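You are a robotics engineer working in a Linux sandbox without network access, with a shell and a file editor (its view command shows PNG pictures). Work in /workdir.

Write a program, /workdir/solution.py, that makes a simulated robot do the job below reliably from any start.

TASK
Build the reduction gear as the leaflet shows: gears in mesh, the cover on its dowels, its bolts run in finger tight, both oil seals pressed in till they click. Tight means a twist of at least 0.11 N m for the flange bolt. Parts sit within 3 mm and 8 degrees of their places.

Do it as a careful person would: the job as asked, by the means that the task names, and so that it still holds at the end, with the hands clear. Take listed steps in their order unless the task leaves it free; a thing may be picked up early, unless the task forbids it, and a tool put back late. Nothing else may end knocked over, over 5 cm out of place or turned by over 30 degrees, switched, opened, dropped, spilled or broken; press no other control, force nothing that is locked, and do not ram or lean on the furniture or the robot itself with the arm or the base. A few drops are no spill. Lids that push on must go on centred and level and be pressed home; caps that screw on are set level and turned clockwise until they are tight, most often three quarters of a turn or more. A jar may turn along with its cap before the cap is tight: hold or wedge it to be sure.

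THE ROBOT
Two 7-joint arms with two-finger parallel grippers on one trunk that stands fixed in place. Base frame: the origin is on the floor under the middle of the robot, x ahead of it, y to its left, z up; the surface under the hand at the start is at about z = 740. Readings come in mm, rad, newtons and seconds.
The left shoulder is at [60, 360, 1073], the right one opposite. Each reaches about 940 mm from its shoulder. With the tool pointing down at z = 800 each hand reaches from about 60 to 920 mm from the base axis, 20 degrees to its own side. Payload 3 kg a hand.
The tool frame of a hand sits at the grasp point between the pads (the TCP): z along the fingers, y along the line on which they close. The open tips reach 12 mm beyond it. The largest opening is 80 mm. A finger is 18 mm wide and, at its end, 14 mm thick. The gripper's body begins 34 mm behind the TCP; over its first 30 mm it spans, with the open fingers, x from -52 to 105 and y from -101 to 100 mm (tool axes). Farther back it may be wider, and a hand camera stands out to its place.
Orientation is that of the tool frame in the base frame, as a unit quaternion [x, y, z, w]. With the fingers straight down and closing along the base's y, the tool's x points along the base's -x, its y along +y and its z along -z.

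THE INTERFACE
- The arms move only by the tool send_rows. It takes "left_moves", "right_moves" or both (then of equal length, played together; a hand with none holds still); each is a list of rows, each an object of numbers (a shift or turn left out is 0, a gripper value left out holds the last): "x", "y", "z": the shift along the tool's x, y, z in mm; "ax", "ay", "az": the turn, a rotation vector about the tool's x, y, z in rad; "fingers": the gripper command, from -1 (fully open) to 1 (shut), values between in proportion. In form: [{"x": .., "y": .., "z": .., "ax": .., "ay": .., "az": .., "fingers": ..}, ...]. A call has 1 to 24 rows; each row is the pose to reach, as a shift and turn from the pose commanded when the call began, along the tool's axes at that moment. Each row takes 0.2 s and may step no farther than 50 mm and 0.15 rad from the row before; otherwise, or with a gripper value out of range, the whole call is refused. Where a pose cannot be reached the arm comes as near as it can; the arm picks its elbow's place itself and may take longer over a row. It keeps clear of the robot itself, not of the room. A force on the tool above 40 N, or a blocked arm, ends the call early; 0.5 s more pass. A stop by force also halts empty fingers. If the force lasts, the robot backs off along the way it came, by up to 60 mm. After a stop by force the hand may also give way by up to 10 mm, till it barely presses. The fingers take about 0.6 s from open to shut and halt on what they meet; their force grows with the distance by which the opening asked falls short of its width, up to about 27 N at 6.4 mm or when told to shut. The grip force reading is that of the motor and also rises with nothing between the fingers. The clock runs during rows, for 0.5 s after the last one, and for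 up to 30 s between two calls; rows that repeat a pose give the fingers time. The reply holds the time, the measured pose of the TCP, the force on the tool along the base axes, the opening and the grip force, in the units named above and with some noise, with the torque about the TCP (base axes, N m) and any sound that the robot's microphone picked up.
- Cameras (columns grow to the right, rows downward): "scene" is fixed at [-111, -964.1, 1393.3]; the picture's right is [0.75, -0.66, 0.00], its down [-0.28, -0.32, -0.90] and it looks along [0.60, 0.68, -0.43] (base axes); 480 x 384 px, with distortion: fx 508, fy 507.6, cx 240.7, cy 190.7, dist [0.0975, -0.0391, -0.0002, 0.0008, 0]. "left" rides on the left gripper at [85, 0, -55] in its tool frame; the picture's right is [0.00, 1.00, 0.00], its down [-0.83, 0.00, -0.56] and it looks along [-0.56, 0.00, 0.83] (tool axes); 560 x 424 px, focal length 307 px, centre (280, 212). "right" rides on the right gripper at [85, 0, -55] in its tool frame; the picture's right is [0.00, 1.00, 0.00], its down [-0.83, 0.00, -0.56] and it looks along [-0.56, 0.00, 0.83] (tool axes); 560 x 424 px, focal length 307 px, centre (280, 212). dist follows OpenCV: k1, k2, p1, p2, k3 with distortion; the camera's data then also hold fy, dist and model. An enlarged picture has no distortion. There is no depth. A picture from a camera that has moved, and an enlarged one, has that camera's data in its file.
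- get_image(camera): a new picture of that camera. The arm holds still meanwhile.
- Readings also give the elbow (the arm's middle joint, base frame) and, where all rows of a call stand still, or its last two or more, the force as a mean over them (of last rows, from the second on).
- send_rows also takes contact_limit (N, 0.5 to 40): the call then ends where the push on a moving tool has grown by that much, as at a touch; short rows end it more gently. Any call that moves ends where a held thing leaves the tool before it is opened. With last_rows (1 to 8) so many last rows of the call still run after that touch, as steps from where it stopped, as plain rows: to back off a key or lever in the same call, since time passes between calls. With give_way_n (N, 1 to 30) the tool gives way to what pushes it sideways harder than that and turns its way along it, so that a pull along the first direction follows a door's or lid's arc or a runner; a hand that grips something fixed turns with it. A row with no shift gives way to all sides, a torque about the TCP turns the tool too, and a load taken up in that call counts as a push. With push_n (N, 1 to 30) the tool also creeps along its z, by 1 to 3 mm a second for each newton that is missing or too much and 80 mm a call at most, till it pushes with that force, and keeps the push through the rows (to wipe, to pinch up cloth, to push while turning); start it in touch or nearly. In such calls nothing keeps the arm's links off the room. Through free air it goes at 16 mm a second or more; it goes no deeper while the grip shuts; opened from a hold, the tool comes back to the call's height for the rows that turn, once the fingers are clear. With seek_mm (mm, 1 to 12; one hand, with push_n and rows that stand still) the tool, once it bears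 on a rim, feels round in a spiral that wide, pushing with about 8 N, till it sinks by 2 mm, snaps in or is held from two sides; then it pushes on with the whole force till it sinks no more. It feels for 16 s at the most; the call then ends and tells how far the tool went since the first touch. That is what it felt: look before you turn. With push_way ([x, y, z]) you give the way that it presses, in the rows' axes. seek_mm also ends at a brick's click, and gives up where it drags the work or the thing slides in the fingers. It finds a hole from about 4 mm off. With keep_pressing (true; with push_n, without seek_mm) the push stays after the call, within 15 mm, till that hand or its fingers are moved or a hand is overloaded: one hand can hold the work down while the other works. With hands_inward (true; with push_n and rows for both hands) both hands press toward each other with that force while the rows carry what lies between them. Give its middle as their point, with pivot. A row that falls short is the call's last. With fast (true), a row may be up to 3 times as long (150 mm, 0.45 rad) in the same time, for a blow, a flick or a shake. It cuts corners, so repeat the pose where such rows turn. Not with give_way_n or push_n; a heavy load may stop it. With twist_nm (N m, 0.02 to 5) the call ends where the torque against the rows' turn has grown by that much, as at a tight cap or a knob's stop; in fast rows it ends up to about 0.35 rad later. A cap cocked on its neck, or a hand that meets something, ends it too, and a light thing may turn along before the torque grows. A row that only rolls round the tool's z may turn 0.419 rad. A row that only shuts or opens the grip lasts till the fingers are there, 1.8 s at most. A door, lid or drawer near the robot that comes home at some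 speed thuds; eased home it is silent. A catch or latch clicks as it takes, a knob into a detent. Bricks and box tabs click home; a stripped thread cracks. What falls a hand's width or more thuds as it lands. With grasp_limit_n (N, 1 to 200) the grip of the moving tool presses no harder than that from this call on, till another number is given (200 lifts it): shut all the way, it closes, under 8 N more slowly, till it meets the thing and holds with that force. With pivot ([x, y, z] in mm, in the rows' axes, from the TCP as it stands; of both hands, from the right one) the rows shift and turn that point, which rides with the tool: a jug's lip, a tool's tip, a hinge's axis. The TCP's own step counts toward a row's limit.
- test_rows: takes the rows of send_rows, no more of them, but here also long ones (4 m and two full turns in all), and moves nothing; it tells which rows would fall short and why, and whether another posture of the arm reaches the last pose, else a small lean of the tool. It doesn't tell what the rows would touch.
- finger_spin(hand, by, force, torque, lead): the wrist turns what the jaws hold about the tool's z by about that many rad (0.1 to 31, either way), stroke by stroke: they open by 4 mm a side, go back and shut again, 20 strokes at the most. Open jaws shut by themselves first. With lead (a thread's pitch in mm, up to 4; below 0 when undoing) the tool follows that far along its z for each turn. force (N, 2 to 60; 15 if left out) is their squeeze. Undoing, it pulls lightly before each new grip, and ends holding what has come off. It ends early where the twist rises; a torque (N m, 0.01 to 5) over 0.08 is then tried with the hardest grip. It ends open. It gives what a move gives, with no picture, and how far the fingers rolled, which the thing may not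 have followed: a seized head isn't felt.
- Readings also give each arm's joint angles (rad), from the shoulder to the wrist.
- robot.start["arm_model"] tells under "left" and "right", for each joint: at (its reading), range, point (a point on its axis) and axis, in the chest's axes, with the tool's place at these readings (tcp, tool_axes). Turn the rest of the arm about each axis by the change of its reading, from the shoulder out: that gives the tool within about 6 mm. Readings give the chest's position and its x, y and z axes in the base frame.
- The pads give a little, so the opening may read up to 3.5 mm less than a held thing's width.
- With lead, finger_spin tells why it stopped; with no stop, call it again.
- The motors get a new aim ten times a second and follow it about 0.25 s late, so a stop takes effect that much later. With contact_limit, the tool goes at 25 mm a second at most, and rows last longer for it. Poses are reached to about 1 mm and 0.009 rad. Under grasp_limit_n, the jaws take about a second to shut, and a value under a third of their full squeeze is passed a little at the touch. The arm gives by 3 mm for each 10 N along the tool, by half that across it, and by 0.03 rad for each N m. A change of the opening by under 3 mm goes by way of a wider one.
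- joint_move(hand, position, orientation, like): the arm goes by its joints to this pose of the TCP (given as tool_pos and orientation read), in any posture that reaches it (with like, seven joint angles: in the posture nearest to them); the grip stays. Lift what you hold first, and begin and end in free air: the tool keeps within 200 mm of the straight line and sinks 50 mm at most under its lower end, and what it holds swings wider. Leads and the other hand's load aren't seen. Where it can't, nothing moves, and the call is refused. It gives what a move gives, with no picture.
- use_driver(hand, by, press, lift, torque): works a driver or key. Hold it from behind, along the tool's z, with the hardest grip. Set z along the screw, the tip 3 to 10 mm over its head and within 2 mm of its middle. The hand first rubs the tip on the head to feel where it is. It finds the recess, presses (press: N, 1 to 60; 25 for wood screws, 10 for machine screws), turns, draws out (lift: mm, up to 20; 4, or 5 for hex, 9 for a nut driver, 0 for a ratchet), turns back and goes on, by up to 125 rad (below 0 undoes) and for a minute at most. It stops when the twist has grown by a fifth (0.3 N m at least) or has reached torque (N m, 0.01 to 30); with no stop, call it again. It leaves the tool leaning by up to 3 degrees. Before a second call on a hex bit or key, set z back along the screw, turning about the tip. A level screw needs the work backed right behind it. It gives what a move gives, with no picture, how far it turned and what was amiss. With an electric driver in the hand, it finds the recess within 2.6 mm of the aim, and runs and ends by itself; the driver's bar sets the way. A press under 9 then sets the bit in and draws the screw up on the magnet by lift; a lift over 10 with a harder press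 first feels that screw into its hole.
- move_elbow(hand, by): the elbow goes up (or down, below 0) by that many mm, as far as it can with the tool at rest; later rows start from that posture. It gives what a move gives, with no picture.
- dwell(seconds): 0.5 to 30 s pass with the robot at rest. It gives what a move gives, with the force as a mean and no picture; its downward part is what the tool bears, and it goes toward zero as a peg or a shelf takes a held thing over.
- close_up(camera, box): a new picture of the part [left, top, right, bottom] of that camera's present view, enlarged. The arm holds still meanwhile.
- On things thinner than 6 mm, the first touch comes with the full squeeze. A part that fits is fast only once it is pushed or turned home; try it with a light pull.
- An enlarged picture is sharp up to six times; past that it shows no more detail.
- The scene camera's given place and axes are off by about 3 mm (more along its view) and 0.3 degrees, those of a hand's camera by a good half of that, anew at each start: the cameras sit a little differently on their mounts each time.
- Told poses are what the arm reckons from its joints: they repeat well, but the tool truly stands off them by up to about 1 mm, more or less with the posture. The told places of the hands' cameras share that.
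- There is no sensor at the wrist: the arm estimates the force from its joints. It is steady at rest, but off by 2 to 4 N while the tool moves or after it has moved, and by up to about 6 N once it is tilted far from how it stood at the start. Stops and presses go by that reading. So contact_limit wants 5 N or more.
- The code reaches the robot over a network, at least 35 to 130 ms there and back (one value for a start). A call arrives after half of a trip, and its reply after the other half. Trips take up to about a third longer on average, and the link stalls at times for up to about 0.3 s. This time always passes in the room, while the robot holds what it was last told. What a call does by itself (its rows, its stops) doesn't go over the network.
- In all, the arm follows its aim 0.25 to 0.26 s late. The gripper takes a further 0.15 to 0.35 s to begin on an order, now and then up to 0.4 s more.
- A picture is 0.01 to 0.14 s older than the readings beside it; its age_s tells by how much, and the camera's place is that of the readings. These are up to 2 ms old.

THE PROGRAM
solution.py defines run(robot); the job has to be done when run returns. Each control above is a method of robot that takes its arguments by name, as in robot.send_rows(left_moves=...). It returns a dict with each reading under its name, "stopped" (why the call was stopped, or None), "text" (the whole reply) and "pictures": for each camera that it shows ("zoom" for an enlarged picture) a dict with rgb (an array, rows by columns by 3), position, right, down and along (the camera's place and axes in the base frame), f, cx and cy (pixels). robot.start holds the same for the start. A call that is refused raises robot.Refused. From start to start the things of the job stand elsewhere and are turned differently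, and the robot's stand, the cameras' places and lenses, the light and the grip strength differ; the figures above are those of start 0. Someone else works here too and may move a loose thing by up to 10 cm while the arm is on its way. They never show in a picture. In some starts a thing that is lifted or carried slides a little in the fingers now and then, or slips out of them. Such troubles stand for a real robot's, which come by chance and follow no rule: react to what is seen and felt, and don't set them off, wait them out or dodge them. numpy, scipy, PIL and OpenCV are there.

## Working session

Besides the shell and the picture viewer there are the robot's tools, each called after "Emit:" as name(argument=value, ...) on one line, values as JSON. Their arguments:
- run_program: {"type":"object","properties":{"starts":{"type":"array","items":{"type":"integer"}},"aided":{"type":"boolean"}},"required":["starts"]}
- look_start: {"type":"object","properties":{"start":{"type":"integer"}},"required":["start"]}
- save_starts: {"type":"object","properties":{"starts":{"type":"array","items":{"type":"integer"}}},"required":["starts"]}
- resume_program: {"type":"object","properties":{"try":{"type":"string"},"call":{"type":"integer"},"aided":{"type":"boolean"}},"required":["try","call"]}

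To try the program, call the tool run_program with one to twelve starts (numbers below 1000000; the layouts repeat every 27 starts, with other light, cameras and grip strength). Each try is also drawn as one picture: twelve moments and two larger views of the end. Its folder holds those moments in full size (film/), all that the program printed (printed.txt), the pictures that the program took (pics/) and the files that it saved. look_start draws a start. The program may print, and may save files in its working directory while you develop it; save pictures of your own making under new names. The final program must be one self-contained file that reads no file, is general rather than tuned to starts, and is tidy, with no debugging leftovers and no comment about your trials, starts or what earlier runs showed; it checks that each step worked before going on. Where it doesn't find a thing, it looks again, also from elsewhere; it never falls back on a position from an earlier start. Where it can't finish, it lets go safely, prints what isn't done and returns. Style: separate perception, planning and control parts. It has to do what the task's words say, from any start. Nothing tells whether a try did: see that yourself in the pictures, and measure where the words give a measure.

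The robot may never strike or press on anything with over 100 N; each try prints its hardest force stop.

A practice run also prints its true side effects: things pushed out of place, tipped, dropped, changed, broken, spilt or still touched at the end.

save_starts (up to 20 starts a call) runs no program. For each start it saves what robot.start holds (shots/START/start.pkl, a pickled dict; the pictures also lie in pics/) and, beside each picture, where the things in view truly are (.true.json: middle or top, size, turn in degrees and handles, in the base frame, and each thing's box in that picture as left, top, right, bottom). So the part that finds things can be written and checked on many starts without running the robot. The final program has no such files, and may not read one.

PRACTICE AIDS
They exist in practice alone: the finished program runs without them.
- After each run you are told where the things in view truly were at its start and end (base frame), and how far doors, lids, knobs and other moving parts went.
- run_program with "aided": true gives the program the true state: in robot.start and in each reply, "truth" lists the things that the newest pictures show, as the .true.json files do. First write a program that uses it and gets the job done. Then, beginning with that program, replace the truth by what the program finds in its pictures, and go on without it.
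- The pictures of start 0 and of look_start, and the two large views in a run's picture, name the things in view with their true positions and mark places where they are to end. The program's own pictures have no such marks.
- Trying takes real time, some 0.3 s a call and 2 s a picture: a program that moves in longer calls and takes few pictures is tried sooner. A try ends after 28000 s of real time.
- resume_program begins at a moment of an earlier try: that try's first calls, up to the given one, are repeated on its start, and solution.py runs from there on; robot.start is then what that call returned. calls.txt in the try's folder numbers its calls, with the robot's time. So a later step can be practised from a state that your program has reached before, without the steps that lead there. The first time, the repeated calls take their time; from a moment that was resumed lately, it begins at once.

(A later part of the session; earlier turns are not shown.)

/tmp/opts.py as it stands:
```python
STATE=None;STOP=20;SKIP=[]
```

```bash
            middle = base[:3, 3] + (0, (y + 0.3 * aside) * hand.sign, 0)
            self.travel(hand, within_reach(aimed_at(middle, distance, azimuth * hand.sign, lean), hand.sign))
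            close.append(hand.look(box_points(BASE, base, 8)))
        found = calibrate(close, base)
        if found is None:
            return None
        hand.correction, hand.base = found
        for view in views:
            view.camera = view.told @ hand.correction
        return views

    def survey(self):
        """Finds the base, the leaflet and all the parts."""
        views = []
        for hand in self.hands.values():
            hand.move(pose((540, 330 * hand.sign, TABLE + 270), attitude(90 * hand.sign, 10)))
        for sign in self.hands:
            hand = self.call_on(sign)
            own = self.calibrate(hand, 0) or self.calibrate(hand, -50)
            if own is None:
                raise Trouble(f"the {hand.side} camera does not make out the base")
            views += own
        self.base = upright(np.mean([hand.base[:3, 3] for hand in self.hands.values()], axis=0), yaw_of(hand.base))
        self.things = [Thing(MOUNT, self.base), Thing(FIXTURE, self.base @ pose((0, -5, -BASE_HEIGHT)))]
        leaflet = find_leaflet(views, self.base)
        if leaflet is None:
            leaflet = find_leaflet(self.sweep(self.call_on(LEFT), -50), self.base)
        if leaflet is not None:
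            self.things.append(Thing(LEAFLET, leaflet))
        self.take_stock(views, stray=False)
        for shape in NEEDED:
            while self.lacks(shape):
                self.search(shape, RIGHT)

    def take_stock(self, views, stray=True):
        """Brings the places of the racks, and of the parts that stand on the table, up to date."""
        for rack, frame in find_racks(views).items():
            known = next((thing for thing in self.things if thing.kind is rack), None)
            if known is None:
                parts = [Thing(shape, frame @ pose((0, y, RACK_FLOOR)), rack) for shape, y in rack.slots]
                self.things += [Thing(rack, frame)] + [part for part in parts if self.lacks(part.kind) and not self.knows(part)]
            elif apart(known.foot, frame[:3, 3]) > 8 and any(view.covers(frame[:3, 3], rack.blocks[0].half[1]) for view in views):
                change = frame @ inverse(known.frame)
                for thing in self.things:
                    if rack in (thing.kind, thing.rack):
                        thing.frame = change @ thing.frame
        found = [Thing(shape, fit.frame, stray=stray) for shape in (BEARING, GEAR, SEAL, SLEEVE) for fit in spot(views, shape)]
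        cover = None if "cover" in self.fitted else find_cover(views)
        if cover is not None:
            found.append(Thing(COVER, cover, stray=stray))
        for part in self.loose(BEARING, GEAR, SEAL, SLEEVE, COVER):
            still_there = any(other.kind is part.kind and apart(other.foot, part.foot) < 5 for other in found)
            in_plain_sight = part.foot[2] < TABLE + 3 and any(view.covers(part.foot, part.kind.radius + 8) for view in views)
            if not still_there and (in_plain_sight or (part.kind is COVER and cover is not None)):
                self.things.remove(part)
        self.things += [part for part in found if not self.knows(part)]

    def examine(self, hand, part):
        """Looks at a stray part from two sides and corrects its pose; returns whether it is there."""
        shape, views = part.kind, []
        for swivel in (0, 75):
            self.face(hand, part.middle, 140 + max(shape.height / 2, shape.radius), swivel)
            views.append(hand.look(part.middle + corners_of(-np.ones(3), np.ones(3)) * (max(shape.height / 2, shape.radius) + 12)))
        fit = fit_stray(views, shape, part.frame)
        part.frame = fit.frame
        if not lies(fit.frame):
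            part.frame = match_flats(views[0], shape, levelled(fit.frame) if tilt_of(fit.frame) < 2.5 else fit.frame)
        return fit.score > 0.45

    def search(self, shape, first):
        """Looks over the table anew, from ever other places till no part of that shape is lacking."""
        for aside, sign in product((0, -60, 60), (first, -first)):
            hand = self.call_on(sign)
            views = self.sweep(hand, aside)
            self.take_stock(views)
            for part in self.loose(shape):
                if part.stray and sign * part.foot[1] > -100 and not self.examine(hand, part):
                    self.things.remove(part)
            if not self.lacks(shape):
                return
            self.face(hand, self.base[:3, 3], 210, abs(aside) + aside / 3)
            views.append(hand.look())
            guesses = [Thing(shape, fit.frame, stray=True) for fit in find_strays(views, shape, Scene(self.things).onto_tops)]
            for part in [guess for guess in guesses if not self.knows(guess)][:3]:
                if self.examine(hand, part) and not self.knows(part):
                    self.things.append(part)
                    return
        raise Trouble(f"a {shape.name} is nowhere to be seen")

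    # ---- taking and leaving

    def inspect(self, hand, move):
        """Has a close look at the part, and corrects its pose."""
        part, rotation = move.part, move.pick[:3, :3]
        if part.stray:
            if not self.examine(hand, part):
                self.things.remove(part)
                raise Trouble(f"the {part.kind.name} is gone")
            return
        eye = part.foot + (part.kind.height + 120 + 2 * max(part.kind.radius - 30, 0)) * UP
        self.travel(hand, pose(eye - rotation @ CAMERA_MOUNT[:3, 3], rotation), OPEN)
        view = hand.look(box_points(part.kind, part.frame, 9))
        fit = fit_standing(view, part.kind, part.frame)
        if fit.score < 0.45:
            part.stray = True
            raise Trouble(f"the {part.kind.name} is not where it was")
        part.frame = match_flats(view, part.kind, levelled(fit.frame))

    def pick(self, hand, move):
        part, grip, tool = move.part, move.grip, move.pick
        way_out = UP * (part.kind.radius + 8) if lies(part.frame) else part.frame[:3, 2] * (part.kind.height - grip.height + 3)
        self.travel(hand, shifted(tool, way_out), grip.opening)
        if hand.lower(shifted(tool, 4 * unit(way_out)), limit=8) > 1.5 or hand.lower(tool, limit=8) > 1.8:
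            raise Trouble(f"the fingers met something beside the {part.kind.name}")
        held = inverse(hand.tool) @ part.frame
        hand.set_gap(0, SOFT_GRIP_N if part.kind is SEAL else FULL_GRIP_N)
        if not -4.5 < hand.gap - grip.width < 2:
            part.stray = True
            raise Trouble(f"the fingers did not close on the {part.kind.name}")
        self.things.remove(part)
        hand.load = Load(part.kind, shifted(held, (0, -apply(held, UP * grip.along)[1], 0)), grip, hand.gap)
        hand.nudge((32 if part.rack else 12) * UP, step=12)

    def let_go(self, hand, least_rise=0.0):
        shape, grip = hand.load.shape, hand.load.grip
        rise = shape.radius + 12 if lies(hand.tool @ hand.load.held) else shape.height - grip.height + 12
        hand.set_gap(grip.loose)
        hand.nudge(max(rise, least_rise) * UP, step=15)

    def set_down(self, hand, tool):
        """Leaves the held part on the table, with the tool at that pose."""
        shape = hand.load.shape
        self.travel(hand, shifted(tool, HOVER * UP))
        hand.lower(tool, (4, -0.5))
        frame = hand.tool @ hand.load.held
        place = np.array([*apply(frame, shape.middle)[:2], TABLE])
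        self.things.append(Thing(shape, shape.resting(place, frame), stray=shape in SIDE_GRIPS))
        self.let_go(hand)

    def free_hand(self, hand):
        """Gets the hand empty and clear of things; a part that it holds goes onto the table."""
        if hand.load is None:
            hand.set_gap(min(max(hand.gap, 12) + 8, OPEN))
            hand.nudge(40 * UP, step=15)
            return
        load, scene = hand.load, Scene(self.things)
        stops = free_stops(self.things, Thing(load.shape, hand.tool @ load.held), (0,))
        tools = (scene.raised(stop @ inverse(load.held), hand_points(round(load.grip.loose)), 2) for stop in stops)
        tool = next((tool for tool in tools if scene.strain(tool, load.grip.loose, hand.sign) < 60), None)
        if tool is None:
            raise Trouble(f"there is no room to put the {load.shape.name} down")
        self.set_down(hand, tool)


class Job(Bench):
    """Fits the parts, one seat after the other."""

    def __init__(self, robot):
        super().__init__(robot)
        self.done = []

    def fitted_for(self, hand):
        """The fitted parts by name, each with its pose as that hand would see it."""
        return {name: (part.kind, hand.base @ inverse(self.base) @ part.frame) for name, part in self.fitted.items()}

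    def plan(self, seat, parts, signs=(LEFT, RIGHT)):
        in_the_open = [thing for thing in self.loose(*NEEDED) if thing.rack is None]
        return plan_step(self.things, in_the_open, parts, apply(self.base, (*seat.at, seat.release)),
                         seat_yaws(seat, self.base, self.fitted), signs)

    # ---- putting a part in

    def find_entry(self, hand, seat):
        """Looks at the seat; returns where the part's foot is to enter it."""
        fitted, nominal = self.fitted_for(hand), apply(hand.base, (*seat.at, seat.entry))
        shape, frame = fitted.pop(seat.guide, (BASE, hand.base))
        mouth = apply(inverse(frame), nominal)
        if shape in (BASE, COVER):
            pivot = np.array([*mouth[:2], min(mouth[2], shape.height)])
            view = hand.look(apply(frame, pivot + ring_edge((0, 0), 48, 0)[::20, :3]))
            belief = Belief(frame, (1, 1, 0.6), (0.05, 0.05, 0.1), pivot)
        else:
            view = hand.look(box_points(shape, frame, 4))
            belief = Belief(frame, (0.7, 0.7, 0.6), (0.5, 0.5, 5 if shape.period else 0.01))
        fit = refine([view], shape, frame, belief, [(hand.load.shape, hand.tool @ hand.load.held), *fitted.values()])
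        return apply(fit.frame, mouth) if fit.score > 0.3 else nominal

    def yaw_near(self, seat, yaw):
        choices = seat_yaws(seat, self.base, self.fitted)
        if choices is None:
            return yaw
        yaws, costs = choices
        return yaws[np.argmin(costs + (wrap(yaws - yaw) / 2) ** 2)]

    def lower_in(self, hand, seat, entry):
        """Lowers the part from the pose entry to where it is let go. Where it sticks at the entry
        it is tried a little aside, and where teeth or flats stick, a little turned."""
        depth = seat.entry - seat.release - hand.load.grip.early
        goal = shifted(entry, -depth * UP) @ inverse(hand.load.held)
        high = hand.lower(goal, (depth + 12, depth + 6, depth + 1.5, 0))
        if high > 1.2:
            high = hand.lower(goal)
        trials = [shifted(goal, 1.3 * level(angle)) for angle in (0, 180, 60, 240, 120, 300)] if high > depth - 3 else []
        if seat.shape is GEAR or seat.mate:
            twists = [turned(goal, about_z(side * twist), entry[:3, 3]) for twist in (2.5, 5, 8, 12) for side in (1, -1)]
            trials = twists + trials if depth < 15 else trials + twists
        for trial in trials:
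            if high < 1.2:
                break
            hand.nudge(2.5 * UP)
            hand.move(shifted(trial, (high + 2.5) * UP))
            high = hand.lower(trial)
        return high < 1.2

    def insert(self, hand, seat, move):
        """Brings the held part into its seat and lets go; returns the pose that it should have there."""
        load = hand.load
        hover = upright(apply(hand.base, (*seat.at, seat.entry + HOVER)), yaw_of(move.target))
        self.travel(hand, hover @ inverse(load.held))
        spin = load.shape.period / 2 if lies(move.part.frame) else 6
        for _ in range(3):
            view = hand.look(box_points(load.shape, hand.tool @ load.held, 5))
            load.held = fit_held(view, load.shape, load.held, load.grip.height + 5, spin).frame
            entry = upright(self.find_entry(hand, seat), self.yaw_near(seat, yaw_of(hand.tool @ load.held)))
            if self.lower_in(hand, seat, entry):
                home = upright(entry[:3, 3] + (seat.home - seat.entry) * UP, yaw_of(hand.tool @ load.held))
                self.let_go(hand, seat.entry - seat.release - load.grip.early)
                return home
            hand.move(shifted(entry, HOVER * UP) @ inverse(load.held), step=10)
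        raise Trouble(f"the {load.shape.name} does not go in")

    # ---- making sure that it is home

    def look_at_seat(self, hand, seat, home):
        """The pose of the part in its seat, or None if it shows there from no side."""
        others = [(SLAB, hand.base), *self.fitted_for(hand).values()]
        heights = np.arange(-3, min(seat.entry - seat.home, 20) + 3, 1.0)
        swivels = [None] * (lean_of(hand.tool) > 0 and apart(hand.place, home[:3, 3]) < 30) + [10, 70]
        for swivel in swivels:
            if swivel is not None:
                self.face(hand, apply(home, UP * seat.shape.height), 130 + seat.shape.radius, swivel)
            fit = fit_seated(hand.look(box_points(seat.shape, home, 4)), seat.shape, home, heights, others)
            if fit.score > 0.42:
                return fit.frame
        return None

    def press(self, seat, swivel=0):
        """Presses the part down with the fingertips, astride a shaft that comes through it."""
        shape = seat.shape
        gap = {SEAL: 16, BEARING: 16, GEAR: 24, SLEEVE: 14}.get(shape, 4)
        top = 12 if shape is GEAR else shape.height
        tips = [Grip(lean, top, 12 * np.sin(np.radians(lean)) - 9 * np.cos(np.radians(lean)), gap) for lean in (8, 16, 24, 32)]
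        foot = apply(self.base, (*seat.at, seat.home))
        others = [thing for thing in self.things if thing.kind in (MOUNT, COVER) or apart(thing.foot, foot) > 2]
        stance = plan_stance(others, [foot], tips, gap, (0, swivel))
        if stance is not None:
            sign, grip, azimuth = stance
            hand = self.call_on(sign)
            tool = grip.tool(pose(apply(hand.base, (*seat.at, seat.home))), azimuth + swivel)
            self.travel(hand, shifted(tool, 30 * UP), gap)
            hand.lower(tool, (seat.entry - seat.home - top + 3, 3) if shape is SEAL else (3,))
            hand.push_down(PRESS_N)
            hand.move(shifted(tool, 30 * UP), step=10)

    def note_fitted(self, seat, yaw):
        self.fitted[seat.name] = Thing(seat.shape, upright(apply(self.base, (*seat.at, seat.home)), yaw))
        self.things.append(self.fitted[seat.name])

    def confirm(self, hand, seat, home):
        """Sees that the part sits in its seat, and presses it down if it stayed high."""
        frame = self.look_at_seat(hand, seat, home)
        if frame is not None and frame[2, 3] > home[2, 3] + SEATED_WITHIN:
            self.press(seat)
            frame = self.look_at_seat(self.call_on(hand.sign), seat, home)
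        if frame is None:
            raise Trouble(f"the {seat.shape.name} is not in its seat")
        if frame[2, 3] > home[2, 3] + SEATED_WITHIN:
            self.things.append(Thing(seat.shape, frame, stray=True))
            raise Trouble(f"the {seat.shape.name} stays too high")
        self.note_fitted(seat, yaw_of(frame))

    def seals_home(self):
        """A seal snaps as it goes home, and pops if it comes out again."""
        return self.sounds.count("snap") - self.sounds.count("pop")

    def click_in(self, seat):
        seals = [other for other in SEATS[:SEATS.index(seat) + 1] if other.shape is SEAL]
        for swivel in (0, 60, -60, 90):
            for seal in seals[::-1] if swivel else [seat]:
                self.press(seal, swivel)
                if self.seals_home() >= len(seals):
                    return self.note_fitted(seat, 0)
        raise Trouble("the seal does not click")

    # ---- running a bolt in

    def find_head(self, hand, seat):
        """The pose of the bolt in its hole."""
        frame = hand.base @ pose((*seat.at, 0))
        view = hand.look(apply(frame, corners_of((-13, -13, 54), (13, 13, 74))))
        fit = fit_bolt(view, frame, [self.fitted_for(hand)["cover"]])
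        return fit.frame if fit.score > 0.3 else None

    def run_in(self, seat):
        """Turns the bolt about its own axis, a sixth of a turn to a grip. It is tight when its head
        is down and a turn that starts square on its flats forces the fingers apart."""
        bolt = self.fitted[seat.name]
        feet = [apply(self.base, (*seat.at, height)) for height in (seat.home, BOLT_TIGHT)]
        stance = plan_stance([thing for thing in self.things if thing is not bolt], feet, GRIPS[BOLT], BOLT_GAP, span(35, 5))
        if stance is None:
            raise Trouble("no arm has room to turn the bolt")
        sign, grip, middle = stance
        hand, resisted = self.call_on(sign), False
        down = hand.base[2, 3] + BOLT_TIGHT

        def resists(foot, start, end):
            foot[2] = max(foot[2] - (start - end) / 360 * BOLT_PITCH, down)
            return bool(hand.move(grip.tool(pose(foot), end), rest=0)) or hand.gap > grip.width - 0.25

        for attempt in range(7):
            self.travel(hand, shifted(grip.tool(hand.base @ pose((*seat.at, 22)), middle + 10 * (attempt % 2)), 0), BOLT_GAP)
            frame = self.find_head(hand, seat)
            if frame is None:
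                continue
            foot, last = frame[:3, 3].copy(), resisted and frame[2, 3] < down + 2
            start = middle + min(10 + wrap(yaw_of(frame) + grip.phase - middle - 10, 60), 35)
            hand.lower(grip.tool(pose(foot), start), (12, 4, 0))
            for _ in range(1 if last else 36):
                hand.set_gap(0, BOLT_GRIP_N)
                half = max(start - 24, middle - 35) if last else max(start - 30, middle - 30)
                resisted = resists(foot, start, half) or (not last and resists(foot, half, middle - 30))
                if resisted or last:
                    break
                start = middle + 30
                hand.move(hand.aim, grip.tool(pose(foot), start), gap=BOLT_GAP)
            hand.move(hand.aim, shifted(hand.aim, 22 * UP), gap=BOLT_GAP, step=10)
            if last and resisted:
                bolt.frame = pose(feet[1])
                return
        raise Trouble("the bolt does not get tight")

    # ---- the steps

    def advance(self, hand, seat, move):
        """Carries out the move, as planned anew once the part has been looked at."""
        part = move.part
        self.inspect(hand, move)
        move = self.plan(seat, [part] if part.kind is seat.shape else self.loose(seat.shape), [hand.sign])
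        if move is None or move.part is not part:
            return
        self.pick(hand, move)
        if move.detour:
            self.set_down(hand, move.target @ inverse(hand.load.held))
        else:
            self.secure(hand, seat, self.insert(hand, seat, move))

    def secure(self, hand, seat, home):
        if seat.shape is SEAL:
            self.click_in(seat)
        else:
            self.confirm(hand, seat, home)

    def recover(self, hand, seat, shape):
        """After a trouble with a part of that shape: it may have fallen into its seat, or anywhere."""
        home = hand.base @ pose((*seat.at, seat.home))
        over_seat = apart(hand.place, home[:3, 3]) < 40
        self.free_hand(hand)
        if over_seat and self.lacks(seat.shape) and self.look_at_seat(hand, seat, home) is not None:
            with suppress(Trouble):
                return self.secure(hand, seat, home)
        self.search(shape, hand.sign)

    def fit(self, seat):
        """Gets a part into the seat. One that strayed is used first, as it may be in the way."""
        for _ in range(10):
            if self.lacks(seat.shape):
                self.search(seat.shape, LEFT)
            parts = self.loose(seat.shape)
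            strays = [part for part in parts if part.stray]
            move = (strays and self.plan(seat, strays[:1])) or self.plan(seat, [part for part in parts if not part.stray] or parts[-1:])
            if move is None:
                raise Trouble(f"no arm can bring the {seat.shape.name} to its place")
            hand = self.call_on(move.sign)
            try:
                self.advance(hand, seat, move)
            except Trouble as trouble:
                print(f"{seat.name}: {trouble}")
                self.recover(hand, seat, move.part.kind)
            if seat.name in self.fitted:
                return
        raise Trouble(f"the {seat.shape.name} could not be fitted")

    def mount(self, seat):
        self.fit(seat)
        if seat.shape is BOLT:
            self.run_in(seat)
        self.done.append(seat.name)

    def withdraw(self):
        """Leaves both hands empty and clear of the work."""
        for hand in sorted(self.hands.values(), key=lambda hand: hand.place[2]):
            try:
                if hand.load is not None or hand.place[2] < TABLE + 110:
                    self.free_hand(hand)
                self.park(hand)
            except Trouble as trouble:
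                print(f"while withdrawing: {trouble}")


def run(robot):
    job = Job(robot)
    try:
        job.survey()
        for seat in SEATS:
            job.mount(seat)
    except Trouble as trouble:
        print(f"Stopped: {trouble}.")
    job.withdraw()
    undone = [seat.name for seat in SEATS if seat.name not in job.done]
    print(f"Not done: {', '.join(undone)}." if undone else "The gear is built.")
''')
sub('a_head.py','from dataclasses','from contextlib import suppress\nfrom dataclasses')
open('src/e_survey.py','a').write('''

def fit_bolt(view, frame, others):
    """Fits the head of a bolt that is run in some way from the pose; returns the pose under it."""
    head = UP * 65
    guesses = spread_out([frame @ upright((0, 0, 0), yaw) for yaw in span(30, 3)], np.outer(np.arange(-8, 3, 1.0), UP))
    fit = best_fit([view], BOLT, guesses, 1, Belief(frame, (0.5, 0.5, 5), (0.3, 0.3, 100), head), others)
    return Fit(upright(apply(fit.frame, head) - head, yaw_of(fit.frame)), fit.score)
''')
sub('h_job.py','self.travel(hand, shifted(grip.tool(hand.base @ pose((*seat.at, 22)), middle + 10 * (attempt % 2)), 0), BOLT_GAP)','self.travel(hand, grip.tool(hand.base @ pose((*seat.at, 22)), middle + 10 * (attempt % 2)), BOLT_GAP)')

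# ---- dev hook
sub('dev/hook.py','''            view = views if kind == 'held' else views[-1]''','''            view = views if kind in ('held', 'standing', 'seated', 'bolt') else views[-1]''')
sub('dev/hook.py','''refine, best_fit, fit_standing, fit_held = _logged(refine, 'refine'), _logged(best_fit, 'best'), _logged(fit_standing, 'standing'), _logged(fit_held, 'held')''',
'''refine, best_fit, fit_standing, fit_held = _logged(refine, 'refine'), _logged(best_fit, 'best'), _logged(fit_standing, 'standing'), _logged(fit_held, 'held')
fit_seated, fit_stray = _logged(fit_seated, 'seated'), _logged(fit_stray, 'stray')
_fb = _logged(lambda view, shape, frame, others, f=fit_bolt: f(view, frame, others), 'bolt')
fit_bolt = lambda view, frame, others: _fb(view, BOLT, frame, others)
def _quiet(f):
    def g(*a, **k):
        _depth[0] += 1
        try: return f(*a, **k)
        finally: _depth[0] -= 1
    return g
match_flats = _quiet(match_flats)
_fs = _quiet(find_strays)
def find_strays(views, shape, tops):
    for k, v in enumerate(views): keep(v, f'search{DEV.n:04d}_{k}')
    t = time.time(); r = _fs(views, shape, tops)
    print('  strays', round(time.time() - t), 's', ' | '.join(f'{f.score:.2f} {apply(f.frame, shape.middle).round(0)} t{tilt_of(f.frame):.0f}' for f in r[:5]))
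    return r''')
sub('dev/hook.py','''            draw(view, shape, frame, others, name); keep(view, name)''','''            draw(view, shape, frame, others, name); keep(view, name)
            if kind == 'stray': keep(views[0], name + 'a'); draw(views[0], shape, frame, (), name + 'a'); print('     middle', apply(frame, shape.middle), 'axis', frame[:3, 2])''')
between('dev/hook.py','_move, _gap, _plan','KINDS =','''_move, _gap, _read = Hand.move, Hand.set_gap, Hand.read
def _r(self, reply, *a, **k):
    self.reply = reply; self.force = np.array(reply[self.side + '_ft_force']); return _read(self, reply, *a, **k)
def _m(self, *goals, **k):
    r = _move(self, *goals, **k)
    e = self.tool[:3, 3] - goals[-1][:3, 3]
    if DEV.verbose and 'contact_limit' not in k and (r or np.linalg.norm(e) > 4):
        print(f'  {DEV.n} move {self.side} z {self.tool[2,3]-DEV.base[2,3]:.1f} err {e} F {self.force} gap {self.gap} j {np.array(self.joints)}', {a: b for a, b in k.items() if a not in ('step', 'rest', 'gap')})
    if k.get('rest') == 0 and self.gap > 12.5: print(f'  {DEV.n} stroke gap {self.gap} T {self.reply[self.side+"_torque"]}')
    return r
def _g(self, gap, *a, **k):
    _gap(self, gap, *a, **k)
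    if DEV.verbose and a != (BOLT_GRIP_N,): print(f'  {DEV.n} gap {gap} -> {self.gap} gf {self.reply[self.side+"_gripper_force"]} F {self.force}')
_lower, _push = Hand.lower, Hand.push_down
def _l(self, goal, *a, **k):
    r = _lower(self, goal, *a, **k)
    if DEV.verbose: print(f'  {DEV.n} lower err {self.tool[:3,3]-goal[:3,3]} F {self.force}' + (f' j {np.array(self.joints)} bend {wrist_bend(self.tool, self.sign):.0f}' if not 0 < lean_of(self.tool) < 30 or self.joints[5] < 0.1 else ''))
    return r
def _pd(self, f):
    p = self.place.copy(); _push(self, f); print(f'  {DEV.n} push went {self.place - p} z {self.place[2] - self.base[2,3]:.1f} F {self.force}')
Hand.move, Hand.set_gap, Hand.lower, Hand.read, Hand.push_down = _m, _g, _l, _r, _pd
''')
between('dev/hook.py','_pick = Job.pick','def joints','''_pick = Bench.pick
def _p(self, hand, move):
    DEV.base = hand.base
    pl = move.target @ inverse(move.part.frame) @ move.pick
    print(f'  plan {hand.side} {move.part.kind.name} strain {move.strain:.1f} lean {move.grip.lean} pick {azimuth_of(move.pick, hand.sign):.0f} place {azimuth_of(pl, hand.sign):.0f}', f'DETOUR to {move.target[:3,3]}' if move.detour else '')
    return _pick(self, hand, move)
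Bench.pick = _p
''')
sub('dev/hook.py',"job.base = DEV.base = st['base']","job.base = DEV.base = st['base']; job.sounds += ['snap'] * sum('seal' in k for k in job.fitted)")
sub('dev/hook.py',"""job.fitted = {k: job.things[i] for k, i in st['fitted'].items()}""","""job.fitted = {k.replace('short pinion', 'middle').replace('long pinion', 'input'): job.things[i] for k, i in st['fitted'].items()}""")
sub('dev/x_run.py','seats()','SEATS')
E
cat > dev/x_full.py <<'E'
_run, _survey, _mount = run, Bench.survey, Job.mount
def _sv(job):
    if STATE: return restore(job, STATE)
    _survey(job); DEV.base = job.base
    for h in job.hands.values(): print(h.side, h.correction[:3, 3], turn_of(h.correction[:3, :3]) * 1000, h.base[:3, 3], round(yaw_of(h.base), 2))
    print('; '.join(f'{t.kind.name} {t.foot[0]:.0f},{t.foot[1]:.0f},{yaw_of(t.frame):.0f}' for t in job.things))
    dump(job, 's00')
def _mt(job, seat):
    i = SEATS.index(seat)
    if seat.name in job.fitted or i in SKIP or i >= STOP: return
    print('==', seat.name); _mount(job, seat); dump(job, f's{i+1:02d}')
Bench.survey, Job.mount = _sv, _mt
def run(robot):
    robot = begin(robot)
    try: _run(robot)
    except Exception: traceback.print_exc(file=sys.stdout)
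    print('END call', DEV.n, 't', DEV.t, 'wall', round(time.time() - T0))
E
sed -i 's#dev/x_run.py#dev/x_full.py#; s#\${3:-dev/x_full.py}#dev/x_full.py ${@:3}#' dev/go.sh; cat dev/go.sh; dev/go.sh - 20; cat dev/t_plan.py; python -m pyflakes solution.py 2>&1 | head
```

```text
#!/bin/bash
# go.sh STATE STOP [experiment]
cd /workdir; if [ "$1" = "-" ]; then S=None; else S="'/workdir/runs/$1.state'"; fi
echo "STATE=$S;STOP=$2;SKIP=[$SKIP]" > /tmp/opts.py; dev/build.sh /tmp/opts.py dev/x_full.py ${@:3}
2208 solution.py
from lib import *
import time
B=upright((790,0,764));D=5
def at(xy,h): return apply(B,(*xy,h))
fixed=[Thing(FIXTURE,upright((790,-5,740))),Thing(MOUNT,B),Thing(LEAFLET,upright((885,50,740)))]
def report(name,things,shape,foot,grips,signs=(1,-1)):
    sc=Scene(fixed+things+[Thing(shape,upright(foot))])
    for g in grips:
        for s in signs:
            r=[(a,sc.strain(g.tool(foot,a),g.loose+6,s)) for a in span(150,10)]
            r=[f'{a:.0f}:{c:.0f}' for a,c in r if c<1e3]
            print(name,'L' if s>0 else 'R',g.lean,g.height,g.ahead,' '.join(r))
T=[]
def put(S,xy,h): T.append(Thing(S,upright(at(xy,h))))
A=AXES
put(BEARING,A['output'],-D);put(BEARING,A['input'],-D)
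t=time.time();report('bearing mid',T,BEARING,at(A['middle'],-D+2),[Grip(15,4,-2,32)]);print(time.time()-t)
put(BEARING,A['middle'],-D)
for k in DOWEL_HOLES: report('dowel '+k,T,DOWEL,at(DOWEL_HOLES[k],-10),[Grip(l,14,0,8) for l in (15,25)],(-1,));put(DOWEL,DOWEL_HOLES[k],-12)
report('out',T,OUTPUT_SHAFT,at(A['output'],-D),[Grip(15,62,0,12)],(1,));put(OUTPUT_SHAFT,A['output'],-D)
report('short',T,SHORT_PINION,at(A['middle'],-D),[Grip(15,40,0,12)],(1,));put(SHORT_PINION,A['middle'],-D)
for up in (0,7): report(f'gear1+{up}',T,GEAR,at(A['output'],-D+12.5+up),[Grip(l,2,u,55.6) for l,u in ((32,6),(38,5),(44,5))])
put(GEAR,A['output'],-D+12.5)
report('gear2',T,GEAR,at(A['middle'],-D+27.5+3),[Grip(l,2,u,55.6) for l,u in ((20,0),(32,4))],(1,));put(GEAR,A['middle'],-D+27.5)
report('sleeve',T,SLEEVE,at(A['output'],-D+27.5+15),[Grip(l,3,0,17.8) for l in (20,35)],(-1,));put(SLEEVE,A['output'],-D+27.5)
report('long',T,LONG_PINION,at(A['input'],-D),[Grip(15,62,0,12)],(1,));put(LONG_PINION,A['input'],-D)
report('upper mid',T,BEARING,at(A['middle'],-D+42.5),[Grip(15,2,-2,32)],(1,));put(BEARING,A['middle'],-D+42.5)
for k in ('output','input'): report('upper '+k,T,BEARING,at(A[k],-D+42.5+2),[Grip(15,2,-2,32)],(1,));put(BEARING,A[k],-D+42.5)
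report('cover',T,COVER,at((0,0),0),[Grip(l,h,0,26) for l,h in ((15,55),(20,55),(20,61))],(-1,));put(COVER,(0,0),0)
for k in BOLT_HOLES: report('bolt '+k,T,BOLT,at(BOLT_HOLES[k],-3),[Grip(l,61,0,13) for l in (0,6,12,18)])
for k in ('output','input'): report('seal '+k,T,SEAL,at(A[k],58),[Grip(l,3,-2,26) for l in (15,25)],(-1,))
python3.13: No module named pyflakes
```

```bash
cd /workdir; ls; wc -l src/*.py; ls dev; cat dev/go.sh; cat dev/build.sh; cat dev/hook.py; cat dev/x_full.py
```

```text
dev
pics
runs
shots
solution.py
src
src_027
start0
  121 src/a_head.py
  204 src/b_shapes.py
   75 src/c_parts.py
  312 src/d_vision.py
  260 src/e_survey.py
  432 src/f_plan.py
  142 src/g_control.py
  519 src/h_job.py
 2065 total
a.png
b.png
base.py
base2.py
build.sh
cal.pkl
ed.py
geo.py
go.sh
hook.py
last.sh
lib.py
m0.png
m1.png
m2.png
m_base.py
m_cal.py
m_leaf.py
m_mount.py
m_rack.py
m_side.py
m_side2.py
m_side3.py
m_starts.py
mont.py
montage.py
t_cal.py
t_cover.py
t_dims.py
t_fit.py
t_knob.py
t_plan.py
t_stance.py
t_survey.py
t_tone.py
t_tone2.py
t_tone3.py
x_full.py
x_lag.py
x_post.py
x_run.py
x_stat.py
x_survey.py
#!/bin/bash
# go.sh STATE STOP [experiment]
cd /workdir; if [ "$1" = "-" ]; then S=None; else S="'/workdir/runs/$1.state'"; fi
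echo "STATE=$S;STOP=$2;SKIP=[$SKIP]" > /tmp/opts.py; dev/build.sh /tmp/opts.py dev/x_full.py ${@:3}
#!/bin/bash
# build.sh [experiment.py]
cd /workdir
if [ -z "$1" ]; then cat src/[a-y]_*.py > solution.py; else cat src/[a-y]_*.py dev/hook.py "$@" > solution.py; fi
python -c "import ast;ast.parse(open('solution.py').read())" && wc -l solution.py


# ---------------- development hook (not part of the final program) ----------------
import sys, pickle, os, time, traceback, io
from PIL import Image
np.set_printoptions(precision=2, suppress=True, linewidth=170)
class DEV: n = 0; t = 0; pic = 0; base = np.eye(4); last_rows = 0; tests = False; verbose = True
class Spy:
    def __init__(s, robot):
        s._r = robot; s.Refused = robot.Refused; s.start = robot.start; DEV.t = robot.start['time_s']
    def __getattr__(s, name):
        f = getattr(s._r, name)
        def call(**kw):
            rep = f(**kw); DEV.n += 1; DEV.t = rep.get('time_s', DEV.t)
            if name == 'send_rows': DEV.last_rows = DEV.n
            extra = [l for l in rep['text'].split('\n') if l and not l.startswith(('left_', 'right_', 'chest', 'time_s')) and 'joints allow' not in l]
            if name not in ('close_up', 'get_image') and (rep.get('stopped') or extra) and (name != 'test_rows' or DEV.tests):
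                
                msg = ' | '.join(extra).replace('; the commanded pose now lies on the row\'s line, as far along as the tool got', '').replace('the force on the tool changed by as much as was asked', 'touch')
                if not (name == 'send_rows' and msg.endswith('touch') and len(extra) == 1): print(f'    [{DEV.n} {name} t={DEV.t}]', msg[:500])
            return rep
        return call
def keep(view, name):
    pickle.dump({k: v for k, v in dict(view.__dict__, _slopes={}, _maps={}).items() if k not in ('tones', 'free_pixels')}, open(name + '.pkl', 'wb'))
def rel(frame):
    f = inverse(DEV.base) @ frame
    return f'{f[:3,3]} yaw {yaw_of(f):.1f} tilt {np.degrees(f[:2,2])}'
def draw(view, shape, frame, others, name):
    im = np.clip(255 * (view.rgb / 255.) ** .8, 0, 255).astype(np.uint8)
    P, D = visible_edges(view, shape, frame, others)
    if len(P):
        o = apply(frame, P); u = view.project(o); off, su = view.nearest_edges(u, view.normals(o, D @ frame[:3, :3].T), 2)
        for p, s in zip(u, su * np.exp(-(off / 2) ** 2)): cv2.circle(im, tuple(int(a) for a in np.round(p * 16)), 12, (0, 255, 0) if s > .4 else (255, 0, 0), -1, cv2.LINE_AA, 4)
    Image.fromarray(im).save(name + '.jpg', quality=88)
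_depth = [0]
def _logged(f, kind):
    def g(views, shape, *a, **k):
        _depth[0] += 1
        try: fit = f(views, shape, *a, **k)
        finally: _depth[0] -= 1
        if _depth[0] == 0 and shape is not BASE or (_depth[0] == 0 and DEV.base[2, 3]):
            view = views if kind in ('held', 'standing', 'seated', 'bolt') else views[-1]
            frame = view.tool @ fit.frame if kind == 'held' else fit.frame
            others = k.get('others', next((x for x in a if isinstance(x, list) and x and isinstance(x[0], tuple)), ()))
            name = f'v{DEV.n:04d}_{DEV.pic}'; DEV.pic += 1
            draw(view, shape, frame, others, name); keep(view, name)
            if kind == 'stray': keep(views[0], name + 'a'); draw(views[0], shape, frame, (), name + 'a'); print('     middle', apply(frame, shape.middle), 'axis', frame[:3, 2])
            if kind == 'held':
                d = view.tool @ a[0]; az = view.tool[:3, 1]; A = np.array([np.cross(az, UP), az, UP]); p = UP * a[1]
                print(f'  {name} held {shape.name} {fit.score:.2f} moved {A @ (apply(frame, p) - apply(d, p))} turned {np.degrees(A @ turn_of(frame[:3,:3] @ d[:3,:3].T))} gap {view.gap}')
            else: print(f'  {name} {kind} {shape.name} {fit.score:.2f} {rel(frame)}')
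        return fit
    return g
refine, best_fit, fit_standing, fit_held = _logged(refine, 'refine'), _logged(best_fit, 'best'), _logged(fit_standing, 'standing'), _logged(fit_held, 'held')
fit_seated, fit_stray = _logged(fit_seated, 'seated'), _logged(fit_stray, 'stray')
_fb = _logged(lambda view, shape, frame, others, f=fit_bolt: f(view, frame, others), 'bolt')
fit_bolt = lambda view, frame, others: _fb(view, BOLT, frame, others)
def _quiet(f):
    def g(*a, **k):
        _depth[0] += 1
        try: return f(*a, **k)
        finally: _depth[0] -= 1
    return g
match_flats = _quiet(match_flats)
_fs = _quiet(find_strays)
def find_strays(views, shape, tops):
    for k, v in enumerate(views): keep(v, f'search{DEV.n:04d}_{k}')
    t = time.time(); r = _fs(views, shape, tops)
    print('  strays', round(time.time() - t), 's', ' | '.join(f'{f.score:.2f} {apply(f.frame, shape.middle).round(0)} t{tilt_of(f.frame):.0f}' for f in r[:5]))
    return r
_move, _gap, _read = Hand.move, Hand.set_gap, Hand.read
def _r(self, reply, *a, **k):
    self.reply = reply; self.force = np.array(reply[self.side + '_ft_force']); return _read(self, reply, *a, **k)
def _m(self, *goals, **k):
    r = _move(self, *goals, **k)
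    e = self.tool[:3, 3] - goals[-1][:3, 3]
    if DEV.verbose and 'contact_limit' not in k and (r or np.linalg.norm(e) > 4):
        print(f'  {DEV.n} move {self.side} z {self.tool[2,3]-DEV.base[2,3]:.1f} err {e} F {self.force} gap {self.gap} j {np.array(self.joints)}', {a: b for a, b in k.items() if a not in ('step', 'rest', 'gap')})
    if k.get('rest') == 0 and self.gap > 12.5: print(f'  {DEV.n} stroke gap {self.gap} T {self.reply[self.side+"_torque"]}')
    return r
def _g(self, gap, *a, **k):
    _gap(self, gap, *a, **k)
    if DEV.verbose and a != (BOLT_GRIP_N,): print(f'  {DEV.n} gap {gap} -> {self.gap} gf {self.reply[self.side+"_gripper_force"]} F {self.force}')
_lower, _push = Hand.lower, Hand.push_down
def _l(self, goal, *a, **k):
    r = _lower(self, goal, *a, **k)
    if DEV.verbose: print(f'  {DEV.n} lower err {self.tool[:3,3]-goal[:3,3]} F {self.force}' + (f' j {np.array(self.joints)} bend {wrist_bend(self.tool, self.sign):.0f}' if not 0 < lean_of(self.tool) < 30 or self.joints[5] < 0.1 else ''))
    return r
def _pd(self, f):
    p = self.place.copy(); _push(self, f); print(f'  {DEV.n} push went {self.place - p} z {self.place[2] - self.base[2,3]:.1f} F {self.force}')
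Hand.move, Hand.set_gap, Hand.lower, Hand.read, Hand.push_down = _m, _g, _l, _r, _pd
KINDS = {k.name: k for k in list(globals().values()) if isinstance(k, (Shape, Furniture))}
class Pk(pickle.Pickler):
    def persistent_id(s, o): return o.name if isinstance(o, (Shape, Furniture)) else None
class Unpk(pickle.Unpickler):
    def persistent_load(s, name): return KINDS[name]
def dump(job, name):
    hand = job.hands[LEFT]; hand.robot.dwell(seconds=0.5)
    things = job.things
    st = dict(n=DEV.n, things=[dict(t.__dict__) for t in things], fitted={k: things.index(t) for k, t in job.fitted.items() if t in things}, base=job.base,
              hands={s: (h.correction, h.base) for s, h in job.hands.items()})
    with open(name + '.state', 'wb') as f: Pk(f).dump(st)
    print('STATE', name, 'call', DEV.n, 't', DEV.t, 'wall', round(time.time() - T0))
def restore(job, path):
    st = Unpk(open(path, 'rb')).load(); DEV.n = st['n']
    job.things = [Thing(**t) for t in st['things']]; job.fitted = {k.replace('short pinion', 'middle').replace('long pinion', 'input'): job.things[i] for k, i in st['fitted'].items()}
    job.base = DEV.base = st['base']; job.sounds += ['snap'] * sum('seal' in k for k in job.fitted)
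    for s, h in job.hands.items(): h.correction, h.base = st['hands'][s]
def begin(robot):
    global T0; T0 = time.time()
    sys.stdout = open('log.txt', 'w', buffering=1)
    return Spy(robot)
_pick = Bench.pick
def _p(self, hand, move):
    DEV.base = hand.base
    pl = move.target @ inverse(move.part.frame) @ move.pick
    print(f'  plan {hand.side} {move.part.kind.name} strain {move.strain:.1f} lean {move.grip.lean} pick {azimuth_of(move.pick, hand.sign):.0f} place {azimuth_of(pl, hand.sign):.0f}', f'DETOUR to {move.target[:3,3]}' if move.detour else '')
    return _pick(self, hand, move)
Bench.pick = _p
def joints(h): return np.array(h.reply[h.side + '_joint angles'])

_sw = Hand.swing_to
def _s(self, goal):
    a = joints(self); _sw(self, goal); print('  straighten', a, joints(self))
Hand.swing_to = _s
_run, _survey, _mount = run, Bench.survey, Job.mount
def _sv(job):
    if STATE: return restore(job, STATE)
    _survey(job); DEV.base = job.base
    for h in job.hands.values(): print(h.side, h.correction[:3, 3], turn_of(h.correction[:3, :3]) * 1000, h.base[:3, 3], round(yaw_of(h.base), 2))
    print('; '.join(f'{t.kind.name} {t.foot[0]:.0f},{t.foot[1]:.0f},{yaw_of(t.frame):.0f}' for t in job.things))
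    dump(job, 's00')
def _mt(job, seat):
    i = SEATS.index(seat)
    if seat.name in job.fitted or i in SKIP or i >= STOP: return
    print('==', seat.name); _mount(job, seat); dump(job, f's{i+1:02d}')
Bench.survey, Job.mount = _sv, _mt
def run(robot):
    robot = begin(robot)
    try: _run(robot)
    except Exception: traceback.print_exc(file=sys.stdout)
    print('END call', DEV.n, 't', DEV.t, 'wall', round(time.time() - T0))
```

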